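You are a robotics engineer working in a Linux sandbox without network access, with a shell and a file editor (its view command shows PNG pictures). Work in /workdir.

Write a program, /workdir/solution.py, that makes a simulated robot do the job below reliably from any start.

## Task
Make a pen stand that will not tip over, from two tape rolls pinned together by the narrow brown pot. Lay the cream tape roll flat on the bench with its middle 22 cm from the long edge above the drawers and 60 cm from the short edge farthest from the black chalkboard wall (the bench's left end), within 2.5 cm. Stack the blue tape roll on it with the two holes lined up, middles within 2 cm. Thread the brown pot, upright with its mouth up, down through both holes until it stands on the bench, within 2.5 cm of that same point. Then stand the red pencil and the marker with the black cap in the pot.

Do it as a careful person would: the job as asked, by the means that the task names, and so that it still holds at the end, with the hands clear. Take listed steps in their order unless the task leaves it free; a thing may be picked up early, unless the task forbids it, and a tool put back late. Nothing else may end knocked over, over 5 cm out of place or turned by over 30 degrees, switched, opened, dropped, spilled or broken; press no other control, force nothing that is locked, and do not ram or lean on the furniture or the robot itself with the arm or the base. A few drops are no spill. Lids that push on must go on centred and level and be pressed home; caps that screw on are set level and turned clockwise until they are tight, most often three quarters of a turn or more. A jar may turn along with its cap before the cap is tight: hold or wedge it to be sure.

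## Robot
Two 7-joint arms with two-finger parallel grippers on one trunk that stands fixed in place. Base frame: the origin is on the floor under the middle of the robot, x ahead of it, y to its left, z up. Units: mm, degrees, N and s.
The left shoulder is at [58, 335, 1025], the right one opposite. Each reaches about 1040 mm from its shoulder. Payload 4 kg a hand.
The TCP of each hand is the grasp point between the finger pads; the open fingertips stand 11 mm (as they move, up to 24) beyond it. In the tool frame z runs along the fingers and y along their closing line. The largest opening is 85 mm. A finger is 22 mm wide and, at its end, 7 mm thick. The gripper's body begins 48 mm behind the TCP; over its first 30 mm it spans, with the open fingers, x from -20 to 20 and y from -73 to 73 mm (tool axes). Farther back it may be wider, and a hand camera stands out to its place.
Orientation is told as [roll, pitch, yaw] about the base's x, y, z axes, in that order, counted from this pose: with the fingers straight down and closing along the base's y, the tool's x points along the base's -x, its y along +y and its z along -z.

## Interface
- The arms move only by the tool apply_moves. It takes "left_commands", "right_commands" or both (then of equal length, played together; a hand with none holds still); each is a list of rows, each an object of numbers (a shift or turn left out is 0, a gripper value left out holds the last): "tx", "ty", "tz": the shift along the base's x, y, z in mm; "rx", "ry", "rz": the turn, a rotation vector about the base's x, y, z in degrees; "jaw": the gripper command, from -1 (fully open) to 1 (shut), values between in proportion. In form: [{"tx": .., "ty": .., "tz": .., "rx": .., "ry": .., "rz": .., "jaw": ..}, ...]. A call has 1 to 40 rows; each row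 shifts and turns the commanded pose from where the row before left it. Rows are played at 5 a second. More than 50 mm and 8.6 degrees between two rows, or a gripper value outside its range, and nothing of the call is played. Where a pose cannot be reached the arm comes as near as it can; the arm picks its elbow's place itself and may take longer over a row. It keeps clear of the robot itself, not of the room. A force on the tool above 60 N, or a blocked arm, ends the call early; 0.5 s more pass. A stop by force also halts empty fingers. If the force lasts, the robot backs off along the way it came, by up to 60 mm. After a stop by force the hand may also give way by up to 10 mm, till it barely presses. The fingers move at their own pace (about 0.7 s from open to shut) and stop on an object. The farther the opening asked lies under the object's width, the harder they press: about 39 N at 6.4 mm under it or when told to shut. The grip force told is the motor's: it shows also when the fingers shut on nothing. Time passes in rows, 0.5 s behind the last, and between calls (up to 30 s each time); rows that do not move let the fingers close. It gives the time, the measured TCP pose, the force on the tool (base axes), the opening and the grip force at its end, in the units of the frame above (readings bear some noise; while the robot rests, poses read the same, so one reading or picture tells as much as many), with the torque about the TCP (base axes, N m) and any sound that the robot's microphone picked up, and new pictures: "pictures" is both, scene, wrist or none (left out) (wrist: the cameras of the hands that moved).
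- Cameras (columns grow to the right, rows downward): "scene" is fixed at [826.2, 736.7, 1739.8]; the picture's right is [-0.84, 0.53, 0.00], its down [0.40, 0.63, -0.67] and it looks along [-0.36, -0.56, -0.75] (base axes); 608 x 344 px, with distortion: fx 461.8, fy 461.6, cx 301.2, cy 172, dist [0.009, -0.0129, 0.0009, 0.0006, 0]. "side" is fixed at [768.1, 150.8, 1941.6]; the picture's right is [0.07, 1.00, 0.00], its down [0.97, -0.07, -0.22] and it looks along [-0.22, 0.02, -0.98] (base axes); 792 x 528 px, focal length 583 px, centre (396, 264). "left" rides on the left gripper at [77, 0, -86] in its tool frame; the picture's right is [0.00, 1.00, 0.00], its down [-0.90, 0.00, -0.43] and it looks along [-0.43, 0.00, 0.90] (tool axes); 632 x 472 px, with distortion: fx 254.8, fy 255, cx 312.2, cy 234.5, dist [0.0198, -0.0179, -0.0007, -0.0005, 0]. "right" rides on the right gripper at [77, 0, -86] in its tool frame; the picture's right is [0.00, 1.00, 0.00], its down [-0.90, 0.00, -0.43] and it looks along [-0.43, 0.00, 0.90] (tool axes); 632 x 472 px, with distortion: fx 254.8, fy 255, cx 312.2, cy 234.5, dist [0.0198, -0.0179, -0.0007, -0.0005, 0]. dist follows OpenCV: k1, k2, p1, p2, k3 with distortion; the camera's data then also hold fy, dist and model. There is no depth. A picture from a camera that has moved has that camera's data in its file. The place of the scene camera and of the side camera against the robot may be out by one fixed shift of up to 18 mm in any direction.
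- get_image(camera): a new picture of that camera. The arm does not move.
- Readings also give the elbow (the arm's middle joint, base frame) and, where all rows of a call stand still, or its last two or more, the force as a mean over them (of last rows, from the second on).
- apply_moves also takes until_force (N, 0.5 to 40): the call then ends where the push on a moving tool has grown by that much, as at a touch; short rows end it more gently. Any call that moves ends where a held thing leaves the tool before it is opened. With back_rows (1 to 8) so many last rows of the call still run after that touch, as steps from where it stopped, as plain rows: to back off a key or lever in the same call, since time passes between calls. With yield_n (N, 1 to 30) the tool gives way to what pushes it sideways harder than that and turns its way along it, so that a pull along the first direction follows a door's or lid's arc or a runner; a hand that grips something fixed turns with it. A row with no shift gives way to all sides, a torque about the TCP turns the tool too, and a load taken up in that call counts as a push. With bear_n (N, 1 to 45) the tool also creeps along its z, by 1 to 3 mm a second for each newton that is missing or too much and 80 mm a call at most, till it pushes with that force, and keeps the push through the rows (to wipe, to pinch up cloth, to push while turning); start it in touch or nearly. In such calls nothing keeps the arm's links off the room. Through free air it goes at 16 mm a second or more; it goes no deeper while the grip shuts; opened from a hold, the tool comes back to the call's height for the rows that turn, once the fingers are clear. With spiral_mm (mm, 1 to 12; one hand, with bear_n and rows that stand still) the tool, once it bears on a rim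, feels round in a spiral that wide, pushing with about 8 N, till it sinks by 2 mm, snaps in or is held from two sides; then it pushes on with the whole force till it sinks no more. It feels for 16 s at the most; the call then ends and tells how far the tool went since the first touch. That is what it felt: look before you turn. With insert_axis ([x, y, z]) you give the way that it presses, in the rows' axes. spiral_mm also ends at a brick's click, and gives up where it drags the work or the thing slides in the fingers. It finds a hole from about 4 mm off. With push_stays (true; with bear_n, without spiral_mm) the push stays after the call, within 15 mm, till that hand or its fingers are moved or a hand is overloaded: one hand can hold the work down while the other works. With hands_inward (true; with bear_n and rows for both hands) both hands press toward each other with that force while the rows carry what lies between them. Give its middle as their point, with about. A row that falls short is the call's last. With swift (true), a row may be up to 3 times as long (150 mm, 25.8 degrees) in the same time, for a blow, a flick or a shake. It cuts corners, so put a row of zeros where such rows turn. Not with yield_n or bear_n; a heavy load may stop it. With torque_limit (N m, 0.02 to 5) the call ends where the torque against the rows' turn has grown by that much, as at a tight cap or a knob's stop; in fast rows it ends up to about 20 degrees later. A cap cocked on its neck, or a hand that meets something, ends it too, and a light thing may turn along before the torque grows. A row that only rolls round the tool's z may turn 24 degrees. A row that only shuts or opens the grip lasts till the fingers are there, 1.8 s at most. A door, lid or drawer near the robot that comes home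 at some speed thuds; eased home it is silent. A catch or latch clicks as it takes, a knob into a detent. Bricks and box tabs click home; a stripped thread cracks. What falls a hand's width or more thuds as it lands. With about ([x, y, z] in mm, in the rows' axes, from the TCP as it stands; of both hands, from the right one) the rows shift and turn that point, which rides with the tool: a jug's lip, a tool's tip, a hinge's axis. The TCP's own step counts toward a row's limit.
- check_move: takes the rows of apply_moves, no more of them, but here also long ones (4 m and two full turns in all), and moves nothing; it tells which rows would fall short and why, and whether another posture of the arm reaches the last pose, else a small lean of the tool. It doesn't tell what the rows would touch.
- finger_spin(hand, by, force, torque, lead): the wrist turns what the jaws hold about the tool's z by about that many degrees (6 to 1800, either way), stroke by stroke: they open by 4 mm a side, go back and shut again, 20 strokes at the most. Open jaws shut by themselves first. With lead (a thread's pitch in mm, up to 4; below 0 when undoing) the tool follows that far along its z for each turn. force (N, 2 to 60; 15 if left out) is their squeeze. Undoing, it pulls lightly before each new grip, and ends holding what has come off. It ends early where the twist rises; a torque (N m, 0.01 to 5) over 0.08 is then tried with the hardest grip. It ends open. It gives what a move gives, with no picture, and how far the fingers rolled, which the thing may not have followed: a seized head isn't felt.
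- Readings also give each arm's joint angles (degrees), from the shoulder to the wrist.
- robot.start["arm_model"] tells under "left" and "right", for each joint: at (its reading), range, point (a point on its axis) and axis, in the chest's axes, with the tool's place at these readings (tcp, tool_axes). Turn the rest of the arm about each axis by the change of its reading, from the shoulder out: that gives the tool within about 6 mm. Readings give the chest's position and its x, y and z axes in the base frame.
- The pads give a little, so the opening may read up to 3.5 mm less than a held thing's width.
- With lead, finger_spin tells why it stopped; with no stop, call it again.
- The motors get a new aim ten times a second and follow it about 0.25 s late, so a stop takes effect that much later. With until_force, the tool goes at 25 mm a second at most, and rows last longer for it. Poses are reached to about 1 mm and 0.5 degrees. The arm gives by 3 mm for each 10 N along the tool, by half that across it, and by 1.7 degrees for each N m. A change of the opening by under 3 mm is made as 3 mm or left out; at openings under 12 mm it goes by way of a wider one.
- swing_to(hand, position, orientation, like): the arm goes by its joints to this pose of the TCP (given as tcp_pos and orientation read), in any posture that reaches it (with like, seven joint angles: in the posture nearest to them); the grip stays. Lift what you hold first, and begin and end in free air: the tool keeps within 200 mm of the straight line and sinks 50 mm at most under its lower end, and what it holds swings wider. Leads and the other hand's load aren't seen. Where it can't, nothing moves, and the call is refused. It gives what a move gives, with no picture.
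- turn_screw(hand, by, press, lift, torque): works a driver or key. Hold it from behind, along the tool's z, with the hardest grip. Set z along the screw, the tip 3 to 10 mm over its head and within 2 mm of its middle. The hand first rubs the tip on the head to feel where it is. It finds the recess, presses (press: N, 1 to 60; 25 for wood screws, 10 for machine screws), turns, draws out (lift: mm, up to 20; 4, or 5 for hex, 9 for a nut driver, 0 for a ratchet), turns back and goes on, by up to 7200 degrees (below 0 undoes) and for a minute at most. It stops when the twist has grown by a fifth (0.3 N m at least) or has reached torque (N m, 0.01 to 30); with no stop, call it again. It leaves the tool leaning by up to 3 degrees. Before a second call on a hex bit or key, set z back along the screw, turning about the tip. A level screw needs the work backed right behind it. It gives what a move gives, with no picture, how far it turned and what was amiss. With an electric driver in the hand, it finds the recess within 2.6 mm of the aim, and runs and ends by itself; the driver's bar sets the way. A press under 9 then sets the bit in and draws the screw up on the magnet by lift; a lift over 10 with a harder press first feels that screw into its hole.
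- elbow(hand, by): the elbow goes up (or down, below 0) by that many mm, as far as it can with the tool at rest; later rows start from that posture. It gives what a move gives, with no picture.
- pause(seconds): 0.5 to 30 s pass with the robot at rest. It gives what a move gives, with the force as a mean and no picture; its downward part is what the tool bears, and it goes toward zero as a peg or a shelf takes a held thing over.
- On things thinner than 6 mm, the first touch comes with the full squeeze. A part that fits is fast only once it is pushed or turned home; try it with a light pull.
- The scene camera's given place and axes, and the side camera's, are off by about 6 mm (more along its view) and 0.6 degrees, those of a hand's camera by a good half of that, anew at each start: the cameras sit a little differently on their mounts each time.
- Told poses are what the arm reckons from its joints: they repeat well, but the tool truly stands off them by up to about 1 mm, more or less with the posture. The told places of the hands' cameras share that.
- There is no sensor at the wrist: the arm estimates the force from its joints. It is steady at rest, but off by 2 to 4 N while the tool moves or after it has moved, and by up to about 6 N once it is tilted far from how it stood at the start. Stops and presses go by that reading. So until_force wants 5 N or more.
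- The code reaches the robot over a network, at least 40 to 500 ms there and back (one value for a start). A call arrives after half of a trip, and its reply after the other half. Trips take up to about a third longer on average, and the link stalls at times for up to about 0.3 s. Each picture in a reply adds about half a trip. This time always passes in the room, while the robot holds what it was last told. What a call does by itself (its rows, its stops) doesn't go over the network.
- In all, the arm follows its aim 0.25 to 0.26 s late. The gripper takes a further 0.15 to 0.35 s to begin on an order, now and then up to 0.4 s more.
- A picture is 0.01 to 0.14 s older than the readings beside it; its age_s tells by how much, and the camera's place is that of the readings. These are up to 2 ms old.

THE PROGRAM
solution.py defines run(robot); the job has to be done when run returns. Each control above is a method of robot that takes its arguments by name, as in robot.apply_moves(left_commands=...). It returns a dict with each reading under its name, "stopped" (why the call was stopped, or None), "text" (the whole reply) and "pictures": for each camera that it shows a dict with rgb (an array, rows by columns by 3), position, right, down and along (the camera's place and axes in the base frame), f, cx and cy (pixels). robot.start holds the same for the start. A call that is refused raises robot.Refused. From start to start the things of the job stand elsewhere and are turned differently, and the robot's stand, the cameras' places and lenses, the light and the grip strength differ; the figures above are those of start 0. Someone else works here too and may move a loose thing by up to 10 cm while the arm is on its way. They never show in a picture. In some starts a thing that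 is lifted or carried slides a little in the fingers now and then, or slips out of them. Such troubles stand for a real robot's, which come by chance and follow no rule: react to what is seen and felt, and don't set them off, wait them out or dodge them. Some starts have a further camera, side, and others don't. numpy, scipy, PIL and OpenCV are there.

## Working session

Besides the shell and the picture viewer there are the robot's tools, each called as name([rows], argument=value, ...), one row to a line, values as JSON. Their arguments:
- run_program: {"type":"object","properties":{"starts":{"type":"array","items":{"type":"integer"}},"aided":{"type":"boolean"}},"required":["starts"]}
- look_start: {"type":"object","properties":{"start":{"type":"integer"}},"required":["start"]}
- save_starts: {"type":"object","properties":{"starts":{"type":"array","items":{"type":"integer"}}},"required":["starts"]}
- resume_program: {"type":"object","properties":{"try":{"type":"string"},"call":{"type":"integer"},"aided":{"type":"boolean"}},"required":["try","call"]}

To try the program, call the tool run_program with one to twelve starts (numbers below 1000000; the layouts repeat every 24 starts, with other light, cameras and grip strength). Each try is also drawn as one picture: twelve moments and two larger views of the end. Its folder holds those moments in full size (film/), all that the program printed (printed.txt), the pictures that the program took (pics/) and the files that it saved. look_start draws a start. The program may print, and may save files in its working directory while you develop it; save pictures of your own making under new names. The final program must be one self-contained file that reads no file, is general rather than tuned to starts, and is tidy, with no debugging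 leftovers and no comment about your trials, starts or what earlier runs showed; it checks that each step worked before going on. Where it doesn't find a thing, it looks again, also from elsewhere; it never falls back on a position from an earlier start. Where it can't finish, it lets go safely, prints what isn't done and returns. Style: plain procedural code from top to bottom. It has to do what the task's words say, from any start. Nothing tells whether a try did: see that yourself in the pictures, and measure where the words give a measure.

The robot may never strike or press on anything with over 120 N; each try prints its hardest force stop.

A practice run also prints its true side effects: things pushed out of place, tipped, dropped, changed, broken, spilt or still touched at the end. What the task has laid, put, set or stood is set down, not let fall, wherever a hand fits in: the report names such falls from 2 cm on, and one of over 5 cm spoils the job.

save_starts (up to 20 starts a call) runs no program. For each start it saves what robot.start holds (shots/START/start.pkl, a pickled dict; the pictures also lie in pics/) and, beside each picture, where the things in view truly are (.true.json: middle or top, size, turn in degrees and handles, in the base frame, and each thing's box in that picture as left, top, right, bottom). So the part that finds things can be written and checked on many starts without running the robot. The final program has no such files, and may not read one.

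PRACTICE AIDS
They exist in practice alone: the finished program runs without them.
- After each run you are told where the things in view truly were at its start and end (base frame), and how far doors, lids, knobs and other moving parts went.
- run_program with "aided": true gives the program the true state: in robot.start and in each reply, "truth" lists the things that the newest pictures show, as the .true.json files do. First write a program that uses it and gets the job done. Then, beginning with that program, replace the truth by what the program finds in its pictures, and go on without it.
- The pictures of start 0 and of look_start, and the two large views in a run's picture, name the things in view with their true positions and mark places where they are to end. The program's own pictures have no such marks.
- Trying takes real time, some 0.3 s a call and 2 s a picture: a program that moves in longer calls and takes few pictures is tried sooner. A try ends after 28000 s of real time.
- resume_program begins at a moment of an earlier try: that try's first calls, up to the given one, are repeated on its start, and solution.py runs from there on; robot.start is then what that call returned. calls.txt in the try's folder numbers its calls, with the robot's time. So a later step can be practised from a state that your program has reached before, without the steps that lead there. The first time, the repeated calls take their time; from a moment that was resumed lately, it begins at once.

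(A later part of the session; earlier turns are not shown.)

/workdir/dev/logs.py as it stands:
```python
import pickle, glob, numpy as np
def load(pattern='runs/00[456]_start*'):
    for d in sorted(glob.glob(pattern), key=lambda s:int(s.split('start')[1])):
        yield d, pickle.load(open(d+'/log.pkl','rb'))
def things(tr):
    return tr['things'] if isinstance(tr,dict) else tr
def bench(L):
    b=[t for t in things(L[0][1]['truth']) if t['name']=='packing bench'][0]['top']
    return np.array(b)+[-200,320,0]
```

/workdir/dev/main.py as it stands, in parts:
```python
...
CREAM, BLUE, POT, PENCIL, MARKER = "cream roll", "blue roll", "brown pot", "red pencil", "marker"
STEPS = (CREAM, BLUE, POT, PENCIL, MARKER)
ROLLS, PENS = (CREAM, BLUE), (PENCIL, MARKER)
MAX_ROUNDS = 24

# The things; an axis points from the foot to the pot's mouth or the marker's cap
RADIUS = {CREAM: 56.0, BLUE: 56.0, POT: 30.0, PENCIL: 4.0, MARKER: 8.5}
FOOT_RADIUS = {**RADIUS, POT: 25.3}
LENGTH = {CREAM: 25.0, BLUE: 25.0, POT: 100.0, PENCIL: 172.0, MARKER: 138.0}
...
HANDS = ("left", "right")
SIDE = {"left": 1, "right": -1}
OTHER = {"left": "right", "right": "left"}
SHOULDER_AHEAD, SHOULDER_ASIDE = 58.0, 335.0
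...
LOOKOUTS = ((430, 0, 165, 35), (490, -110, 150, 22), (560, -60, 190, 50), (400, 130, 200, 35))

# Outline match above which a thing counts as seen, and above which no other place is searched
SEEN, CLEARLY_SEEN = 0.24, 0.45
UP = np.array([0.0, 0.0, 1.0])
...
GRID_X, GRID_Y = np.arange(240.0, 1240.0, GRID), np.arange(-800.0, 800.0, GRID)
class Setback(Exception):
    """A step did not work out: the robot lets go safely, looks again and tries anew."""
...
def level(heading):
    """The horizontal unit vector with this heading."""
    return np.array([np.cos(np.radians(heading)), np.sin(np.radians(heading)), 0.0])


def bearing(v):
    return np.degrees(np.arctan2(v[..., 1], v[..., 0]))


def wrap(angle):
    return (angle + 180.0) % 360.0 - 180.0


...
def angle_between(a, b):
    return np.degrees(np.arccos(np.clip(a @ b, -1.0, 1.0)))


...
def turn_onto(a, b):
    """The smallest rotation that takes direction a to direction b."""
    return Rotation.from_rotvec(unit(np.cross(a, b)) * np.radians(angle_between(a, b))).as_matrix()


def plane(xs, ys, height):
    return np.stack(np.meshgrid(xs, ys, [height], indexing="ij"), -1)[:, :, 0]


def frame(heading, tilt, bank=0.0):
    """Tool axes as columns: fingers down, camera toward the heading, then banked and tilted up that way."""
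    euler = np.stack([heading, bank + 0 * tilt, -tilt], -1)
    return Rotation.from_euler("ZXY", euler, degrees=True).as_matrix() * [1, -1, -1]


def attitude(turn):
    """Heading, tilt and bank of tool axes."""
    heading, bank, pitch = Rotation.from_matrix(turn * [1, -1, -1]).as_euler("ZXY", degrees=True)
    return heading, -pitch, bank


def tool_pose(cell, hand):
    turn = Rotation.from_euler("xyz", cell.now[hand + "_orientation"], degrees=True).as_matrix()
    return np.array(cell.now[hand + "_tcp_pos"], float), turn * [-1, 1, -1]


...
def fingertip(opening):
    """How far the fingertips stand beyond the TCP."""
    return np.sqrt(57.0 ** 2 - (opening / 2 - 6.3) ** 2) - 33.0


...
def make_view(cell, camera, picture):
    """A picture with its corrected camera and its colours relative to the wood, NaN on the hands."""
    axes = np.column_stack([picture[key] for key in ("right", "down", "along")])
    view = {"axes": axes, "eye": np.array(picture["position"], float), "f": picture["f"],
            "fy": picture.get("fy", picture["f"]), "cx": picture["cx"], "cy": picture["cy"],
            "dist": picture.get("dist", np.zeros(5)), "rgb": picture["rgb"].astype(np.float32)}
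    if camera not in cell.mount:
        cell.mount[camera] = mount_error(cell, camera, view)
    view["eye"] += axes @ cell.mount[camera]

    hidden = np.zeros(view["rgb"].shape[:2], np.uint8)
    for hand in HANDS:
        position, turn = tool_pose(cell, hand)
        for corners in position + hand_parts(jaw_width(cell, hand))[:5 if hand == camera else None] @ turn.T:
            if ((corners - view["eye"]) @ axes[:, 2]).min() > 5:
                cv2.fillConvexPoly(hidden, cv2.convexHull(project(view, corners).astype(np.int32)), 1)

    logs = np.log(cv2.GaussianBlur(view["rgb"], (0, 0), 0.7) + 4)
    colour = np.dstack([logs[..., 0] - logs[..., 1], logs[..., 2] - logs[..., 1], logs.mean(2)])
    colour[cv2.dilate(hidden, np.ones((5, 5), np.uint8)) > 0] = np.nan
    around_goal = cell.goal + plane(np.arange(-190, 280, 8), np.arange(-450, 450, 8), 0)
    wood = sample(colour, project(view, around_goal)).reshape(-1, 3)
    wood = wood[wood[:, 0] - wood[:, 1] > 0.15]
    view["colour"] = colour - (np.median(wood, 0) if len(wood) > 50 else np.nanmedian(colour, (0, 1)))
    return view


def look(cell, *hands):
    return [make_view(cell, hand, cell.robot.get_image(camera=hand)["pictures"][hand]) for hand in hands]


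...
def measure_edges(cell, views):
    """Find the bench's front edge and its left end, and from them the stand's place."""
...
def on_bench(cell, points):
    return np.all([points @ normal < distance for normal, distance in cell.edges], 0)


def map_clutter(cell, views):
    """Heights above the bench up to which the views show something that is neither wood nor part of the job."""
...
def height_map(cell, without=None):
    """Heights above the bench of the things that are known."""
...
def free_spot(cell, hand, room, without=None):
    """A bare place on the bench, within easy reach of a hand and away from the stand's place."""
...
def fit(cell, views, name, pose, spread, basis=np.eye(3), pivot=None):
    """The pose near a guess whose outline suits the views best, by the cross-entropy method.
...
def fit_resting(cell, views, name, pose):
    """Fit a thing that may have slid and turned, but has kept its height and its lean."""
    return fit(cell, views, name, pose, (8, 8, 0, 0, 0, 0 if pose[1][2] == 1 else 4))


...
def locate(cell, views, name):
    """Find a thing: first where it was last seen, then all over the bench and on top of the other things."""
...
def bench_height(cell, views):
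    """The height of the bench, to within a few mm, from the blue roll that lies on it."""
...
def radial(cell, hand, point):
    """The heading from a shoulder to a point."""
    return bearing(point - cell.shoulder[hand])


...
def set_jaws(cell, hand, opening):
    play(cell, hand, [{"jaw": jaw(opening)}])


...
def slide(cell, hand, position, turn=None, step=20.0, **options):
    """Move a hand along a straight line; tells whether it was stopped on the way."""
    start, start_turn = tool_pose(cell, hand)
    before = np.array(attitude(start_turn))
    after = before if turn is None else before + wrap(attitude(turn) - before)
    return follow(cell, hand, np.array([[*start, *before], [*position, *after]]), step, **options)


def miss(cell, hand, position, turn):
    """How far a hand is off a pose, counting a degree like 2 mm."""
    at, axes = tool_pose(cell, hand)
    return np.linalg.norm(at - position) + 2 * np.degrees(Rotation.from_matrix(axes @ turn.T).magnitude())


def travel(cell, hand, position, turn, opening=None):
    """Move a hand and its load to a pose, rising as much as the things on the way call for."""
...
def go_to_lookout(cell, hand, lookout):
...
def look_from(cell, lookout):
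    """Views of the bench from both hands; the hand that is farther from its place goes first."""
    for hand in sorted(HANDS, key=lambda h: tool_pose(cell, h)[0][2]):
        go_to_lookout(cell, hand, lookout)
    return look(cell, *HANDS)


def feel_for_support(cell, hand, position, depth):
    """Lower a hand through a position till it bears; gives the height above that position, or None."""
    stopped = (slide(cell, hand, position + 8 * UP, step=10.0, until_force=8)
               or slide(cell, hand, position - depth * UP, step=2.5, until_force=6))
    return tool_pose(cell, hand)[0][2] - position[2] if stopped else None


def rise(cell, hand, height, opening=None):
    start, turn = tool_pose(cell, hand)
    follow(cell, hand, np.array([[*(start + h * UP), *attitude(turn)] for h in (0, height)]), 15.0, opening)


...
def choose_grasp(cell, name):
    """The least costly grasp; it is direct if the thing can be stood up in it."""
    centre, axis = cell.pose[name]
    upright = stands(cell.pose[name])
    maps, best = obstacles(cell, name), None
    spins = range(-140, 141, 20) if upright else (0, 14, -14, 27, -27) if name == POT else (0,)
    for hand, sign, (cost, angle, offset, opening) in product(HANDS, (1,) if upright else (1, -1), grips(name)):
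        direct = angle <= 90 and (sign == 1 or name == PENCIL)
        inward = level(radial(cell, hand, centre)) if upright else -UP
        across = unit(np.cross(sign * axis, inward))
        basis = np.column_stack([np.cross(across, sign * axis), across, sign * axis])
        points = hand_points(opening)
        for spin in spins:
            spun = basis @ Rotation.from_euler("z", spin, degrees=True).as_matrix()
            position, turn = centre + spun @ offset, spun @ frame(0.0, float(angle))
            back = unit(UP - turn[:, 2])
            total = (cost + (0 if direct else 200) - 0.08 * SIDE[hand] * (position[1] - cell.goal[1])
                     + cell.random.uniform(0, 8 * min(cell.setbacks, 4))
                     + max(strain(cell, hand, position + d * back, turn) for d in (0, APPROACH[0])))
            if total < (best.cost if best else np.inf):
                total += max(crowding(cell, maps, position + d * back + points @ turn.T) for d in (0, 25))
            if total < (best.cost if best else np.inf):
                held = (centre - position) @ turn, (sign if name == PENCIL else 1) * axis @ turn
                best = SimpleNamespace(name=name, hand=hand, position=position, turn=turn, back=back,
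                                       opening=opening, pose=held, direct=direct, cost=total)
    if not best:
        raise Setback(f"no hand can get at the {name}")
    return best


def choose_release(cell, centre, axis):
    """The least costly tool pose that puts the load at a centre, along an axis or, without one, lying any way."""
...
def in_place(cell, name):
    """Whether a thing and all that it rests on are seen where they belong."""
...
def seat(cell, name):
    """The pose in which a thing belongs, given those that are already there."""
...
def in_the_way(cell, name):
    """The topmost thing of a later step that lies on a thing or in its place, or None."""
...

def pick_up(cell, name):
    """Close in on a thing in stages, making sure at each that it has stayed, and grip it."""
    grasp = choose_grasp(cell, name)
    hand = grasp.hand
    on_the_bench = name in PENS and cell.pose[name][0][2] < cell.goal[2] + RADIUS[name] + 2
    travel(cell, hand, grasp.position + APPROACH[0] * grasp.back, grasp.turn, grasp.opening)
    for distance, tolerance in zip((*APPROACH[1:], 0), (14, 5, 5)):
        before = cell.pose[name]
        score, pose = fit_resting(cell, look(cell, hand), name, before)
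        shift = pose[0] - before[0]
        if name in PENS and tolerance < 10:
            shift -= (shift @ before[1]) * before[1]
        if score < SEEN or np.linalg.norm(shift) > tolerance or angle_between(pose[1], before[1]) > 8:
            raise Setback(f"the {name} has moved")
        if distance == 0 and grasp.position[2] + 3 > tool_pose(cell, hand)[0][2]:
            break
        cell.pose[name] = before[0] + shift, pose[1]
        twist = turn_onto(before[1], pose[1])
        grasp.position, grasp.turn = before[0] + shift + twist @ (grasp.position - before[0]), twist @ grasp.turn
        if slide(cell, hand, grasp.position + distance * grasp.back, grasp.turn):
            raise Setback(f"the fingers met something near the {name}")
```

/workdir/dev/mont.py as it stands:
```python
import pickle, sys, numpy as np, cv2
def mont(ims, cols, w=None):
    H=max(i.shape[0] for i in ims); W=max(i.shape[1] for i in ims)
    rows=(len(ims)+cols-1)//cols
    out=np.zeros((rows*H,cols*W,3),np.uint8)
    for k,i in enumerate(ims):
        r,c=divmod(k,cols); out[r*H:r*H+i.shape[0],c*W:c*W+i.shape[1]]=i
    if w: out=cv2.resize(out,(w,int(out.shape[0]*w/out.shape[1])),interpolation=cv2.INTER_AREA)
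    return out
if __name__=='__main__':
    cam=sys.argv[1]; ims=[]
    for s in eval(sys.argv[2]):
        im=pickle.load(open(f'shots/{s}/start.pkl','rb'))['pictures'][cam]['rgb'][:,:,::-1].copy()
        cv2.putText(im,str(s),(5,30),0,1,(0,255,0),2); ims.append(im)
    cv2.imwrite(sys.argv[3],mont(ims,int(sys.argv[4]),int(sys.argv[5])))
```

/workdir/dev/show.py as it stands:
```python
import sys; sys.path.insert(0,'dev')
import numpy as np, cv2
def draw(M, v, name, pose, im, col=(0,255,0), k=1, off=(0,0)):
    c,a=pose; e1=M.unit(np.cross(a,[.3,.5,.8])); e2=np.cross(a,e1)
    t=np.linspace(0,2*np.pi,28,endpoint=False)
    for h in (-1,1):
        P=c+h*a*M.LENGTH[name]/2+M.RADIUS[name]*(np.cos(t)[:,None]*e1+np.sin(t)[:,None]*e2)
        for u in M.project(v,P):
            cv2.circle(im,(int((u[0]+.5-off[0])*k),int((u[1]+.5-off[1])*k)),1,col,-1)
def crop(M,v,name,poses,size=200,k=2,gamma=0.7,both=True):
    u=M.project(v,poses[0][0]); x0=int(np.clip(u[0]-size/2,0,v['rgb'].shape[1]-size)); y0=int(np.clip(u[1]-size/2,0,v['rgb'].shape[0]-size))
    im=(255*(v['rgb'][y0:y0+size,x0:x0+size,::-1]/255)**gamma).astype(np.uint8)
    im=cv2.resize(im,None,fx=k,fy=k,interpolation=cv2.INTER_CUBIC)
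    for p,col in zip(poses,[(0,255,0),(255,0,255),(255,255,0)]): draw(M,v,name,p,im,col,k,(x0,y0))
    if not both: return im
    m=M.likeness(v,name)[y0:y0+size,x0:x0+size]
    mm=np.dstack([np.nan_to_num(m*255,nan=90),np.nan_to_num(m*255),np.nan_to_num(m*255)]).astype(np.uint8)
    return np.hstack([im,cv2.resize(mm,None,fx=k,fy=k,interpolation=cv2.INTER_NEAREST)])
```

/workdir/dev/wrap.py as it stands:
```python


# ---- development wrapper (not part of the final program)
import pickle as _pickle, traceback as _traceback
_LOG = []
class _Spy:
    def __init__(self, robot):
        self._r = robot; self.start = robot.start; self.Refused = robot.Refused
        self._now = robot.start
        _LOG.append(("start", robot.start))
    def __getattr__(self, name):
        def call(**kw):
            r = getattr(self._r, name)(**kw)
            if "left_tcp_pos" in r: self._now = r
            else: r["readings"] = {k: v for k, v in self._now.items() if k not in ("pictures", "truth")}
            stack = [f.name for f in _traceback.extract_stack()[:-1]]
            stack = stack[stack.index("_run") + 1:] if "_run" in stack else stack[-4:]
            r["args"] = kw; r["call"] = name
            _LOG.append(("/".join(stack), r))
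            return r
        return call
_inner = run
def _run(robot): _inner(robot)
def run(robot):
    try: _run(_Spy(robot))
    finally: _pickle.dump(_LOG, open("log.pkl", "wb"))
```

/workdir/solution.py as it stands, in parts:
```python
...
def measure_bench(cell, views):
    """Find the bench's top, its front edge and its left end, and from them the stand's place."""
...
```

```bash
cd /workdir; python3 - <<'E'
s=open('dev/main.py').read()
s=s[:s.index('def pick_up')]
s=s.replace("APPROACH[0]","FAR_OFF")
s=s.replace("MAX_ROUNDS = 24\n","MAX_ROUNDS, MAX_SETBACKS = 26, 12\n")
s=s.replace('''# Outline match above''','''# Distances from a grasp at which the hand stops to look, and heights above its seat at which a load does
FAR_OFF, NEAR_BY = 110.0, 50.0
HOVER = {CREAM: 20.0, BLUE: 20.0, POT: 68.0, PENCIL: 118.0, MARKER: 114.0}

# Outline match above''')
s+='''def measure_bench(cell):
    """Find the bench's edges by sight and its height by a light touch on a bare spot."""
    views = [view for lookout in LOOKOUTS[:2 + cell.setbacks] for view in look_from(cell, lookout)]
    cell.pose = {}
    cell.goal[2] = bench_height(cell, views)
    measure_edges(cell, views)
    for name in STEPS:
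        locate(cell, views, name)
    map_clutter(cell, views)

    hand, opening = "right", 30.0
    position = free_spot(cell, hand, 110) + fingertip(opening) * UP
    travel(cell, hand, position + 40 * UP, frame(radial(cell, hand, position), 0.0), opening)
    error = feel_for_support(cell, hand, position, 18)
    rise(cell, hand, 60)
    if error is None or error > 18:
        raise Setback("the bench is not felt where it is seen")
    cell.goal[2] += error
    cell.pose = {name: (centre + error * UP, axis) for name, (centre, axis) in cell.pose.items()}
    measure_edges(cell, views)


def survey(cell):
    """Find all things anew, looking from further places as long as one is missing; end at rest."""
    views, missing = [], STEPS
    for lookout in LOOKOUTS:
        if missing:
            views += look_from(cell, lookout)
            for name in missing:
                locate(cell, views, name)
            missing = [name for name in STEPS if name not in cell.pose]
    map_clutter(cell, views)
    for hand in HANDS:
        go_to_lookout(cell, hand, LOOKOUTS[0])


def keep_aim(cell, grasp, tolerance):
    """Look at the thing to be gripped and correct the grasp; the thing must not have moved."""
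    old_centre, old_axis = cell.pose[grasp.name]
    score, (centre, axis) = fit_resting(cell, look(cell, grasp.hand), grasp.name, (old_centre, old_axis))
    twist = turn_onto(old_axis, axis)
    position = centre + twist @ (grasp.position - old_centre)
    shift = position - grasp.position
    if grasp.name in PENS:
        shift -= 0.7 * (shift @ axis) * axis
    if score < SEEN or np.linalg.norm(shift) > tolerance:
        raise Setback(f"the {grasp.name} has moved")
    cell.pose[grasp.name] = centre, axis
    grasp.position, grasp.turn = position, twist @ grasp.turn


def pick_up(cell, grasp):
    """Close in on a thing in stages, looking at each, and grip it."""
    hand, name = grasp.hand, grasp.name
    travel(cell, hand, grasp.position + FAR_OFF * grasp.back, grasp.turn, grasp.opening)
    keep_aim(cell, grasp, 14)
    blocked = slide(cell, hand, grasp.position + NEAR_BY * grasp.back, grasp.turn)
    keep_aim(cell, grasp, 6)
    blocked = blocked or slide(cell, hand, grasp.position + 35 * grasp.back, grasp.turn)
    if name in PENS and cell.pose[name][0][2] < cell.goal[2] + RADIUS[name] + 2:
        # A pen on the bench is so low that the fingertips feel for the bench and back off a hair
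        height = None if blocked else feel_for_support(cell, hand, grasp.position, 9)
        if height is None or height > 4:
            raise Setback(f"the fingers did not get down beside the {name}")
        rise(cell, hand, 2.5)
    elif blocked or slide(cell, hand, grasp.position, step=10.0, until_force=10):
        raise Setback(f"the fingers met something near the {name}")
    keep_aim(cell, grasp, 7)
    cell.load = grasp
    set_jaws(cell, hand, 0.0)


def measure_load(cell, views):
    """See how the load lies in the fingers, where it can slide and swing on the pads."""
    load = cell.load
    position, turn = tool_pose(cell, load.hand)
    pose = position + turn @ load.pose[0], turn @ load.pose[1]
    score, seen = fit(cell, views, load.name, pose, (7, 2, 5, 2, 8, 2), turn, position)
    centre, axis = cell.pose[load.name] = seen if score > SEEN else pose
    load.pose = (centre - position) @ turn, axis @ turn


def measure_stand(cell, views):
    """See afresh where the parts of the stand are that the load is to go on or into."""
    name = cell.load.name
    for part in {CREAM: (), BLUE: (CREAM,), POT: ROLLS}.get(name, (POT,)):
        score, pose = fit_resting(cell, views, part, cell.pose[part])
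        if score > SEEN:
            cell.pose[part] = pose
        elif part != CREAM:
            raise Setback(f"the {part} is not where it was")


def set_down(cell, at_stand):
    """Carry the load to its seat or to a free spot, and lower it till it bears at the right height."""
    load = cell.load
    hand, name = load.hand, load.name
    upright = name in ROLLS or name == POT and load.direct
    spot = free_spot(cell, hand, max(RADIUS[name], LENGTH[name] / 2) + 50, name)
    aside = (spot + LENGTH[name] / 2 * UP, UP) if upright else (spot + FOOT_RADIUS[name] * UP, None)
    hover = (HOVER[name] if at_stand else 25.0) * UP
    for attempt in range(5):
        position, turn = choose_release(cell, *(seat(cell, name) if at_stand else aside))
        travel(cell, hand, position + hover, turn)
        if at_stand and attempt == 0:
            heading = radial(cell, OTHER[hand], cell.goal)
            travel(cell, OTHER[hand], cell.goal - 200 * level(heading) + 260 * UP, frame(heading, 60.0))
        views = look(cell, *HANDS)
        measure_load(cell, views)
        if at_stand:
            measure_stand(cell, views)
        position, turn = choose_release(cell, *(seat(cell, name) if at_stand else aside))
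        if miss(cell, hand, position + hover, turn) > 18:
            continue
        slide(cell, hand, position + hover, turn)
        height = feel_for_support(cell, hand, position, 16)
        if height is not None and height < (14 if name in PENS else 9):
            position, turn = tool_pose(cell, hand)
            axis = turn @ load.pose[1]
            centre = position + turn @ load.pose[0]
            cell.pose[name] = resting_pose(cell, name, centre, axis, at_stand)
            cell.load = None
            return
        slide(cell, hand, position + hover, step=15.0)
    raise Setback(f"the {name} does not come to rest where it should")


def let_go(cell, grasp):
    """Put down what is still held, on a free spot or else right below; open the fingers and lift them clear."""
    try:
        if cell.load:
            set_down(cell, at_stand=False)
    finally:
        if cell.load:
            cell.load = None
            cell.pose.pop(grasp.name, None)
            position = tool_pose(cell, grasp.hand)[0]
            feel_for_support(cell, grasp.hand, np.array([*position[:2], cell.goal[2] + 15]), 0)
        set_jaws(cell, grasp.hand, max(grasp.opening - 6, 30.0) if grasp.name in ROLLS else grasp.opening)
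        rise(cell, grasp.hand, 70)


def do_step(cell, name):
    """Bring a thing to its seat. What is in its way, or can't be stood up from where it lies, goes aside first."""
    obstacle = in_the_way(cell, name)
    grasp = choose_grasp(cell, obstacle or name)
    try:
        pick_up(cell, grasp)
        if grasp.direct and not obstacle:
            set_down(cell, at_stand=True)
    finally:
        let_go(cell, grasp)


def new_cell(robot):
    """All that the robot knows; the stand's place begins as a point in front of it, till the bench is measured."""
    chest = np.array(robot.start["chest position"], float)
    return SimpleNamespace(
        robot=robot, now=robot.start, random=np.random.default_rng(0), mount={}, pose={}, load=None, setbacks=0,
        shoulder={hand: chest + [SHOULDER_AHEAD, SIDE[hand] * SHOULDER_ASIDE, 0] for hand in HANDS},
        goal=chest + [660, 0, -180], edges=(), clutter=np.zeros((len(GRID_X), len(GRID_Y))))


def run(robot):
    cell = new_cell(robot)
    measured, undone = False, STEPS
    for rounds_left in reversed(range(MAX_ROUNDS)):
        try:
            if not measured:
                measure_bench(cell)
                measured = True
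            survey(cell)
            undone = [name for name in STEPS if not in_place(cell, name)]
            if not undone or not rounds_left or cell.setbacks >= MAX_SETBACKS:
                break
            # A pen that is lost does not hold up the other one
            found = [name for name in undone if name in cell.pose and (name == undone[0] or undone[0] in PENS)]
            if not found:
                raise Setback(f"the {undone[0]} is not to be seen")
            do_step(cell, found[0])
        except (Setback, robot.Refused) as reason:
            print(f"Setback: {reason}")
            cell.setbacks += 1
    print("Not in place: " + ", ".join(undone) if undone else "The pen stand is built and both pens stand in it.")
'''
s=s.replace('''            position, turn = tool_pose(cell, hand)
            axis = turn @ load.pose[1]
            centre = position + turn @ load.pose[0]
            cell.pose[name] = resting_pose(cell, name, centre, axis, at_stand)
            cell.load = None
''','''            cell.pose[name] = centre, turn @ load.pose[1] if axis is None else axis
            cell.load = None
''').replace('''        position, turn = choose_release(cell, *(seat(cell, name) if at_stand else aside))
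        if miss''','''        centre, axis = seat(cell, name) if at_stand else aside
        position, turn = choose_release(cell, centre, axis)
        if miss''')
open('dev/main.py','w').write(s)

w=open('dev/wrap.py').read()
w=w.replace('''_inner = run
''','''_DBG = open("dbg.txt", "w")
def _say(*a):
    print(len(_LOG) - 1, *a, file=_DBG, flush=True)
def _f(v, n=1):
    return "[" + " ".join(f"{x:.{n}f}" for x in v) + "]"
def _truth_near(name, centre):
    kind = {CREAM: "masking tape", BLUE: "masking tape", POT: "brush pot", PENCIL: "pencil", MARKER: "marker"}[name]
    out = []
    for _, r in _LOG[::-1][:2]:
        tr = r.get("truth") or []
        tr = tr["things"] if isinstance(tr, dict) else tr
        out += [t for t in tr if t["name"] == kind and "centre" in t]
    if not out: return ""
    t = min(out, key=lambda t: np.linalg.norm(t["centre"] - centre))
    return "err " + _f(centre - t["centre"]) + f" truetilt {t.get('tilt')}"
def _hook(fname, after):
    f = globals()[fname]
    def g(*a, **k):
        r = f(*a, **k); after(r, *a, **k); return r
    g.__name__ = fname; globals()[fname] = g
def _a_fit(r, cell, views, name, *a, **k):
    who = [f.name for f in _traceback.extract_stack()]
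    for w in ("keep_aim", "measure_load", "measure_stand"):
        if w in who: _say("   ", w, name, f"{r[0]:.2f}", _f(r[1][0]), _f(r[1][1], 2), "moved", _f(r[1][0] - a[0][0]), f"{angle_between(r[1][1], a[0][1]):.1f}", _truth_near(name, r[1][0]))
_hook("fit", _a_fit)
_hook("locate", lambda r, cell, views, name: _say("locate", name, f"{r:.2f}", *((_f(cell.pose[name][0]), _f(cell.pose[name][1], 2), _truth_near(name, cell.pose[name][0])) if name in cell.pose else ("MISSING",))))
_hook("measure_edges", lambda r, cell, views: _say("goal", _f(cell.goal), [round(float(bearing(n)), 1) for n, _ in cell.edges], {k: _f(v) for k, v in cell.mount.items()}))
_hook("choose_grasp", lambda r, cell, name: _say("GRASP", name, r.hand, _f(r.position), _f(attitude(r.turn), 0), "direct", r.direct, f"cost {r.cost:.0f}"))
_hook("feel_for_support", lambda r, cell, hand, *a: _say("    touch", r if r is None else f"{r:.1f}", _f(attitude(tool_pose(cell, hand)[1]), 0), _f(cell.now[hand + "_joint angles"], 0)))
_print = print
def print(*a, **k):
    if "file" not in k: _say("PRINT", *a)
    _print(*a, **k)
_inner = run
''')
open('dev/wrap.py','w').write(w)
E
cat dev/main.py dev/wrap.py > solution.py; (cd /tmp; python3 -c "import sys; sys.path.insert(0,'/workdir'); import solution"); cat > dev/t8.py <<'E'
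import sys; sys.path.insert(0,'dev')
from main import *
from logs import *
np.set_printoptions(precision=2,suppress=True,linewidth=200)
for d,L in load('runs/007*'):
    cell=new_cell(SimpleNamespace(start=L[0][1])); views=[]
    for t,r in L[1:]:
        if r['call']=='get_image' and len(views)<4:
            cell.now=r['readings']; c=r['args']['camera']; views.append(make_view(cell,c,r['pictures'][c]))
    cell.goal[2]=bench_height(cell,views); measure_edges(cell,views); print(cell.goal-bench(L))
    for n in STEPS: print(n,locate(cell,views,n),cell.pose.get(n))
    map_clutter(cell,views); print(free_spot(cell,'right',110))
    for n in STEPS:
        g=choose_grasp(cell,n); print(n,g.hand,g.position,np.array(attitude(g.turn)),g.cost,g.direct)
    cv2.imwrite('dev/m1.png',cv2.resize(np.dstack([height_map(cell)*2+40*(height_map(cell)>0),cell.clutter*2,60*on_bench(cell,plane(GRID_X,GRID_Y,0))])[::-1,::-1].astype(np.uint8),None,fx=3,fy=3,interpolation=cv2.INTER_NEAREST))
E
time python3 dev/t8.py
```

```text
[-2.   -0.    0.51]
cream roll 0.6101072625814186 (array([704.35,  68.34, 863.01]), array([0., 0., 1.]))
blue roll 0.9220650605971451 (array([ 666.12, -217.82,  863.01]), array([0., 0., 1.]))
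brown pot 0.7245005816294791 (array([ 790.35, -124.09,  900.51]), array([0., 0., 1.]))
red pencil 0.5919496885328246 (array([504.48, 184.06, 854.51]), array([-0.04,  1.  ,  0.  ]))
marker 0.652168762205492 (array([532.47, -86.47, 859.01]), array([0.02, 1.  , 0.  ]))
[ 548.   -336.    850.51]
cream roll left [717.85 113.62 880.83] [-22.42  20.     0.  ] -0.027566883618765914 True
blue roll right [ 672.63 -264.44  880.06] [10.91 10.    0.  ] -16.712296232577835 True
brown pot right [ 787.47 -124.92  935.51] [16.07 30.    0.  ] -3.993595981825287 True
red pencil left [501.78 245.   875.18] [92.53 -0.    0.  ] -9.200213002628693 True
marker right [533.32 -33.47 874.22] [89.08 -0.    0.  ] 2.990893909700737 True
real	0m11.956s
user	0m11.450s
sys	0m0.337s
```

View /workdir/dev/m1.png

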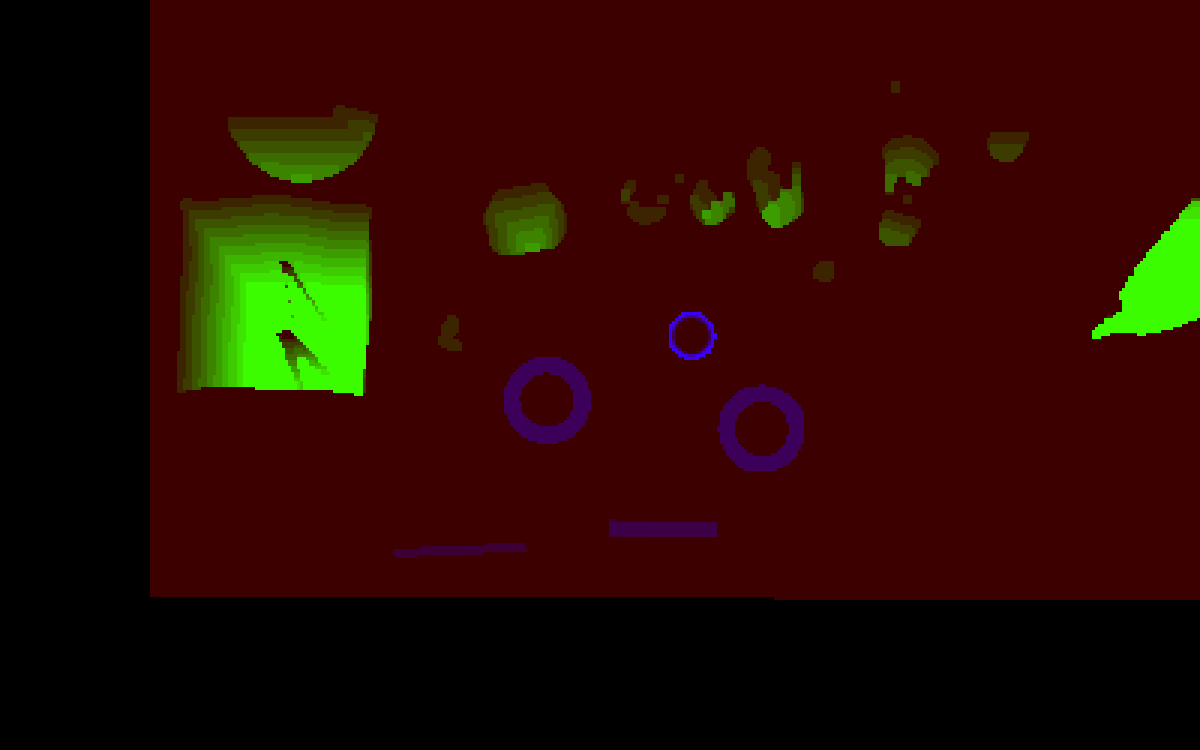

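run_program(starts=[17,18], aided=true)

```text
start 17: the program ran to its end; ended at 488 s after 265 calls; force stops 0; side effects: none; picture: runs/008_start17/film.png
truly, at the start (base frame, mm): masking tape middle [704.0, 71.0, 862.0], turned 75.0 degrees; packing bench top [862.0, -320.0, 850.0], turned -90.0 degrees; masking tape middle [666.0, -215.0, 862.0], turned -76.0 degrees; brush pot middle [790.0, -122.0, 900.0], turned 61.0 degrees; pencil middle [504.0, 191.0, 854.0], turned -87.0 degrees; brush pot top [790.0, -122.0, 854.0], turned 61.0 degrees; marker middle [532.0, -86.0, 858.0], turned -90.0 degrees; marker cap middle [532.0, -32.0, 858.0], turned -90.0 degrees
truly, at the end (base frame, mm): masking tape middle [660.0, 0.0, 862.0], turned 68.0 degrees; packing bench top [862.0, -320.0, 850.0], turned -90.0 degrees; masking tape middle [660.0, -2.0, 887.0], turned -58.0 degrees; brush pot middle [790.0, -122.0, 900.0], turned 61.0 degrees; pencil middle [504.0, 191.0, 854.0], turned -87.0 degrees; brush pot top [790.0, -122.0, 854.0], turned 61.0 degrees; marker middle [532.0, -86.0, 858.0], turned -90.0 degrees
truly, parts that move: middle bench drawer slides from 0 (shut) to 360 (open) mm: 0 at the start, 0 to 0 on the way, 0 at the end; left bench drawer slides from 0 (shut) to 360 (open) mm: 0 at the start, 0 to 0 on the way, 0 at the end; desk fan speed dial turns from 0 (shut) to 120 (open) degrees: 0 at the start, 0 to 0 on the way, 0 at the end
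Setback: the cream roll is not to be seen
Setback: the cream roll is not to be seen
Setback: the cream roll is not to be seen
Setback: the cream roll is not to be seen
Setback: the cream roll is not to be seen
Setback: the cream roll is not to be seen
Setback: the cream roll is not to be seen
Setback: the cream roll is not to be seen
Setback: the cream roll is not to be seen
Setback: the cream roll is not to be seen
Setback: the cream roll is not to be seen
Setback: the cream roll is not to be seen
Not in place: cream roll, blue roll, brown pot, red pencil, marker

start 18: the program ran to its end; ended at 773 s after 525 calls; force stops 0; side effects: none; picture: runs/008_start18/film.png
truly, at the start (base frame, mm): masking tape middle [721.0, 121.0, 862.0], turned -5.0 degrees; packing bench top [912.0, -320.0, 850.0], turned -90.0 degrees; masking tape middle [679.0, -146.0, 862.0], turned 84.0 degrees; brush pot middle [839.0, -119.0, 900.0], turned 75.0 degrees; pencil middle [530.0, 252.0, 854.0], turned -115.0 degrees; brush pot top [839.0, -119.0, 854.0], turned 75.0 degrees; marker middle [582.0, -86.0, 858.0], turned -90.0 degrees; marker cap middle [582.0, -32.0, 858.0], turned -90.0 degrees
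truly, at the end (base frame, mm): masking tape middle [712.0, 2.0, 862.0], turned 12.0 degrees; packing bench top [912.0, -320.0, 850.0], turned -90.0 degrees; masking tape middle [639.0, 225.0, 862.0], turned 27.0 degrees; brush pot middle [839.0, -119.0, 900.0], turned 75.0 degrees; pencil middle [530.0, 252.0, 854.0], turned -115.0 degrees; brush pot top [839.0, -119.0, 854.0], turned 75.0 degrees; marker middle [582.0, -86.0, 858.0], turned -90.0 degrees
truly, parts that move: left bench drawer slides from 0 (shut) to 360 (open) mm: 0 at the start, 0 to 0 on the way, 0 at the end; desk fan speed dial turns from 0 (shut) to 120 (open) degrees: 0 at the start, 0 to 0 on the way, 0 at the end; middle bench drawer slides from 0 (shut) to 360 (open) mm: 0 at the start, 0 to 0 on the way, 0 at the end
Setback: the cream roll has moved
Setback: the cream roll is not to be seen
Setback: the cream roll is not to be seen
Setback: the cream roll is not to be seen
Not in place: blue roll, brown pot, red pencil, marker
```

```bash
cd /workdir; head -44 runs/008_start17/dbg.txt | cut -c1-170; echo; grep -v "locate [rm]" runs/008_start18/dbg.txt | head -50 | cut -c1-170
```

```text
9 goal [660.0 -2.0 851.2] [180.0, 89.5] {'left': '[0.4 -4.0 -11.0]', 'right': '[-2.4 0.8 2.8]'}
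9 locate cream roll 0.59 [704.0 68.3 863.7] [0.00 0.00 1.00] err [-0.0 -2.7 1.7] truetilt 0
9 locate blue roll 0.92 [666.0 -217.3 863.7] [0.00 0.00 1.00] err [-0.0 -2.3 1.7] truetilt 0
9 locate brown pot 0.71 [790.0 -123.7 901.2] [0.00 0.00 1.00] err [0.0 -1.7 1.2] truetilt 0
9 locate red pencil 0.58 [504.4 184.1 855.2] [-0.04 1.00 0.00] err [0.4 -6.9 1.2] truetilt 0
9 locate marker 0.65 [532.5 -85.9 859.7] [0.02 1.00 0.00] err [0.5 0.1 1.7] truetilt 90
12     touch -1.4 [-0 0 -0] [-1 34 0 93 -0 53 1]
13 goal [660.0 -0.0 849.8] [180.0, 90.0] {'left': '[0.4 -4.0 -11.0]', 'right': '[-2.4 0.8 2.8]'}
17 locate cream roll 0.56 [704.2 68.5 862.3] [0.00 0.00 1.00] err [0.2 -2.5 0.3] truetilt 0
17 locate blue roll 0.85 [665.8 -218.1 862.3] [0.00 0.00 1.00] err [-0.2 -3.1 0.3] truetilt 0
17 locate brown pot 0.70 [790.0 -124.1 899.8] [0.00 0.00 1.00] err [-0.0 -2.1 -0.2] truetilt 0
17 locate red pencil 0.42 [503.3 185.9 853.8] [-0.04 1.00 0.00] err [-0.7 -5.1 -0.2] truetilt 0
17 locate marker 0.65 [531.2 -87.5 858.3] [-0.01 1.00 0.00] err [-0.8 -1.5 0.3] truetilt 90
17 GRASP cream roll left [717.7 113.7 880.1] [-22 20 0] direct True cost -0
19     keep_aim cream roll 0.69 [705.5 69.9 862.3] [0.00 0.00 1.00] moved [1.2 1.4 0.0] 0.0 err [1.5 -1.1 0.3] truetilt 0
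21     keep_aim cream roll 0.66 [705.6 71.1 862.3] [0.00 0.00 1.00] moved [0.2 1.2 0.0] 0.0 err [1.6 0.1 0.3] truetilt 0
24     keep_aim cream roll 0.63 [704.5 70.5 862.3] [0.00 0.00 1.00] moved [-1.2 -0.6 0.0] 0.0 err [0.5 -0.5 0.3] truetilt 0
29     measure_load cream roll 0.76 [659.8 1.4 881.7] [0.03 -0.01 1.00] moved [0.1 1.7 -0.3] 1.6 err [0.8 -0.6 -0.3] truetilt 1
32     touch 0.6 [-29 21 0] [21 45 -6 74 4 40 2]
38 locate cream roll 0.57 [659.5 -3.0 862.3] [0.00 0.00 1.00] err [-0.5 -3.0 0.3] truetilt 0
38 locate blue roll 0.86 [665.8 -218.1 862.3] [0.00 0.00 1.00] err [-0.2 -3.1 0.3] truetilt 0
38 locate brown pot 0.70 [790.0 -124.0 899.8] [0.00 0.00 1.00] err [-0.0 -2.0 -0.2] truetilt 0
38 locate red pencil 0.42 [503.3 184.9 853.8] [-0.04 1.00 0.00] err [-0.7 -6.1 -0.2] truetilt 0
38 locate marker 0.64 [531.0 -87.5 858.3] [-0.02 1.00 0.00] err [-1.0 -1.5 0.3] truetilt 90
38 GRASP blue roll right [672.3 -264.8 879.3] [11 10 0] direct True cost -17
40     keep_aim blue roll 0.84 [666.1 -217.4 862.3] [0.00 0.00 1.00] moved [0.3 0.7 0.0] 0.0 err [0.1 -2.4 0.3] truetilt 0
42     keep_aim blue roll 0.88 [665.7 -215.7 862.3] [0.00 0.00 1.00] moved [-0.4 1.6 0.0] 0.0 err [-0.3 -0.7 0.3] truetilt 0
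45     keep_aim blue roll 0.86 [666.8 -214.5 862.3] [0.00 0.00 1.00] moved [1.1 1.3 0.0] 0.0 err [0.8 0.5 0.3] truetilt 0
50     measure_load blue roll 0.95 [660.7 -3.7 908.3] [-0.00 -0.01 1.00] moved [1.7 -0.2 1.1] 0.2 err [0.7 0.3 1.3] truetilt 0
50     measure_stand cream roll 0.34 [660.1 -1.9 862.3] [0.00 0.00 1.00] moved [0.6 1.1 0.0] 0.0 err [0.1 -1.9 0.3] truetilt 0
53     touch 1.2 [29 10 0] [20 52 -11 54 9 66 -0]
59 locate cream roll 0.16 MISSING
59 locate blue roll 0.87 [660.0 -4.6 887.3] [0.00 0.00 1.00] err [0.0 -2.6 0.3] truetilt 0
59 locate brown pot 0.69 [790.2 -124.2 899.8] [0.00 0.00 1.00] err [0.2 -2.2 -0.2] truetilt 0
59 locate red pencil 0.41 [503.3 185.8 853.8] [-0.04 1.00 0.00] err [-0.7 -5.2 -0.2] truetilt 0
59 locate marker 0.64 [531.1 -88.3 858.3] [-0.02 1.00 0.00] err [-0.9 -2.3 0.3] truetilt 90
63 locate cream roll 0.12 MISSING
67 locate cream roll 0.11 MISSING
71 locate cream roll 0.10 MISSING
73 PRINT Setback: the cream roll is not to be seen
75 locate cream roll 0.13 MISSING
75 locate blue roll 0.88 [660.1 -4.7 887.3] [0.00 0.00 1.00] err [0.1 -2.7 0.3] truetilt 0
75 locate brown pot 0.70 [790.2 -124.2 899.8] [0.00 0.00 1.00] err [0.2 -2.2 -0.2] truetilt 0
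75 locate red pencil 0.41 [503.4 186.6 853.8] [-0.04 1.00 0.00] err [-0.6 -4.4 -0.2] truetilt 0

8 goal [709.7 2.0 850.0] [180.0, 90.0] {'left': '[-2.2 1.4 -0.6]', 'right': '[-0.2 -1.8 -9.8]'}
8 locate cream roll 0.65 [721.7 120.7 862.5] [0.00 0.00 1.00] err [0.7 -0.3 0.5] truetilt 0
8 locate blue roll 0.95 [678.7 -146.4 862.5] [0.00 0.00 1.00] err [-0.3 -0.4 0.5] truetilt 0
8 locate brown pot 0.73 [839.1 -120.3 900.0] [0.00 0.00 1.00] err [0.1 -1.3 0.0] truetilt 0
11     touch 0.2 [4 0 0] [-8 43 -21 80 16 60 -12]
12 goal [709.7 2.0 850.3] [180.0, 90.0] {'left': '[-2.2 1.4 -0.6]', 'right': '[-0.2 -1.8 -9.8]'}
16 locate cream roll 0.60 [721.5 121.0 862.8] [0.00 0.00 1.00] err [0.5 0.0 0.8] truetilt 0
16 locate blue roll 0.91 [678.7 -146.1 862.8] [0.00 0.00 1.00] err [-0.3 -0.1 0.8] truetilt 0
16 locate brown pot 0.72 [839.2 -119.8 900.3] [0.00 0.00 1.00] err [0.2 -0.8 0.3] truetilt 0
16 GRASP cream roll left [731.4 167.2 880.6] [-18 20 0] direct True cost -4
18     keep_aim cream roll 0.70 [720.4 121.9 862.8] [0.00 0.00 1.00] moved [-1.2 0.9 0.0] 0.0 err [-0.6 0.9 0.8] truetilt 0
20     keep_aim cream roll 0.02 [712.7 112.1 862.8] [0.00 0.00 1.00] moved [-7.7 -9.8 0.0] 0.0 err [14.7 -38.9 -0.2] truetilt 0
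22 PRINT Setback: the cream roll has moved
25 locate cream roll 0.55 [659.6 199.2 862.8] [0.00 0.00 1.00] err [0.6 0.2 0.8] truetilt 0
25 locate blue roll 0.90 [678.2 -146.1 862.8] [0.00 0.00 1.00] err [-0.8 -0.1 0.8] truetilt 0
25 locate brown pot 0.70 [838.6 -120.0 900.3] [0.00 0.00 1.00] err [-0.4 -1.0 0.3] truetilt 0
25 GRASP cream roll left [667.5 245.6 879.8] [-13 10 0] direct True cost -9
27     keep_aim cream roll 0.72 [659.3 199.5 862.8] [0.00 0.00 1.00] moved [-0.2 0.4 0.0] 0.0 err [0.3 0.5 0.8] truetilt 0
29     keep_aim cream roll 0.64 [659.7 199.6 862.8] [0.00 0.00 1.00] moved [0.3 0.0 0.0] 0.0 err [0.7 0.6 0.8] truetilt 0
32     keep_aim cream roll 0.55 [657.6 198.9 862.8] [0.00 0.00 1.00] moved [-2.0 -0.7 0.0] 0.0 err [-1.4 -0.1 0.8] truetilt 0
37     measure_load cream roll 0.70 [707.9 2.5 880.9] [0.04 0.02 1.00] moved [-1.4 0.6 -2.1] 2.7 err [-1.1 -0.5 -2.1] truetilt 1
40     touch -0.7 [3 12 0] [28 55 5 51 2 64 -29]
47 locate cream roll 0.60 [711.4 2.7 862.8] [0.00 0.00 1.00] err [0.4 -0.3 0.8] truetilt 0
47 locate blue roll 0.91 [678.6 -146.0 862.8] [0.00 0.00 1.00] err [-0.4 -0.0 0.8] truetilt 0
47 locate brown pot 0.70 [838.9 -119.9 900.3] [0.00 0.00 1.00] err [-0.1 -0.9 0.3] truetilt 0
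47 GRASP blue roll right [673.7 -192.8 879.8] [-3 10 0] direct True cost -10
49     keep_aim blue roll 0.88 [679.0 -146.3 862.8] [0.00 0.00 1.00] moved [0.4 -0.2 0.0] 0.0 err [-0.0 -0.3 0.8] truetilt 0
51     keep_aim blue roll 0.88 [679.2 -147.6 862.8] [0.00 0.00 1.00] moved [0.2 -1.3 0.0] 0.0 err [0.2 -1.6 0.8] truetilt 0
54     keep_aim blue roll 0.85 [680.5 -145.6 862.8] [0.00 0.00 1.00] moved [1.3 2.0 0.0] 0.0 err [1.5 0.4 0.8] truetilt 0
59     measure_load blue roll 0.95 [711.8 2.0 905.0] [-0.02 -0.00 1.00] moved [-0.5 0.0 -1.5] 1.3 err [-0.2 0.0 -2.0] truetilt 0
59     measure_stand cream roll 0.26 [711.1 1.4 862.8] [0.00 0.00 1.00] moved [-0.3 -1.3 0.0] 0.0 err [0.1 -1.6 0.8] truetilt 0
62     touch -1.1 [-3 9 0] [26 57 2 40 3 75 -28]
68 locate cream roll 0.16 MISSING
68 locate blue roll 0.91 [711.8 1.0 887.8] [0.00 0.00 1.00] err [-0.2 0.0 0.8] truetilt 0
68 locate brown pot 0.70 [839.2 -120.1 900.3] [0.00 0.00 1.00] err [0.2 -1.1 0.3] truetilt 0
72 locate cream roll 0.33 [1106.3 395.1 862.8] [0.00 0.00 1.00] err [395.3 392.1 0.8] truetilt 0
74 GRASP blue roll right [712.9 -46.2 905.6] [7 20 0] direct True cost 9
76     keep_aim blue roll 0.88 [712.0 0.8 887.8] [0.00 0.00 1.00] moved [0.2 -0.2 0.0] 0.0 err [0.0 -0.2 0.8] truetilt 0
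78     keep_aim blue roll 0.87 [712.6 0.3 887.8] [0.00 0.00 1.00] moved [0.6 -0.5 0.0] 0.0 err [0.6 -0.7 0.8] truetilt 0
81     keep_aim blue roll 0.86 [714.3 0.9 887.8] [0.00 0.00 1.00] moved [1.7 0.5 0.0] 0.0 err [2.3 -0.1 0.8] truetilt 0
85     measure_load blue roll 0.95 [627.6 -254.0 889.3] [0.01 -0.01 1.00] moved [0.1 -1.2 1.4] 0.6 err [-0.4 1.0 1.3] truetilt 1
88     touch 1.1 [8 20 -0] [-3 33 -8 98 6 28 1]
93 locate cream roll 0.59 [711.5 2.6 862.8] [0.00 0.00 1.00] err [0.5 0.6 0.8] truetilt 0
93 locate blue roll 0.89 [627.3 -252.9 862.8] [0.00 0.00 1.00] err [-0.7 0.1 0.8] truetilt 0
93 locate brown pot 0.71 [839.1 -120.1 900.3] [0.00 0.00 1.00] err [0.1 -1.1 0.3] truetilt 0
93 GRASP blue roll right [631.6 -299.8 879.8] [8 10 0] direct True cost -13
95     keep_aim blue roll 0.88 [627.5 -252.8 862.8] [0.00 0.00 1.00] moved [0.2 0.1 0.0] 0.0 err [-0.5 0.2 0.8] truetilt 0
97     keep_aim blue roll 0.88 [628.1 -253.8 862.8] [0.00 0.00 1.00] moved [0.6 -0.9 0.0] 0.0 err [0.1 -0.8 0.8] truetilt 0
100     keep_aim blue roll 0.86 [629.4 -252.6 862.8] [0.00 0.00 1.00] moved [1.2 1.2 0.0] 0.0 err [1.4 0.4 0.8] truetilt 0
105     measure_load blue roll 0.95 [710.8 2.8 906.0] [-0.01 0.00 1.00] moved [-0.7 -0.5 -1.8] 0.3 err [-0.2 0.8 -2.0] truetilt 0
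```

```bash
cd /workdir; cat > dev/t9.py <<'E'
import sys; sys.path.insert(0,'dev')
import main as M
from main import *
from logs import *
from show import *
from mont import mont
ims=[]
for d,idx in (('runs/008_start17',(49,50,58,59)),('runs/008_start18',(58,59,67,68))):
    L=pickle.load(open(d+'/log.pkl','rb'))
    cell=new_cell(SimpleNamespace(start=L[0][1])); cell.goal=bench(L).astype(float)
    for k,(t,r) in enumerate(L[1:],1):
        if r['call']=='get_image' and (k<6 or k in idx):
            cell.now=r['readings']; c=r['args']['camera']; v=make_view(cell,c,r['pictures'][c])
            if k in idx: ims.append(crop(M,v,CREAM,[(cell.goal+12.5*UP,UP)],120,4,1.0))
cv2.imwrite('dev/m1.png',mont(ims,2,1920))
E
python3 dev/t9.py
```

```text
(no output)
```

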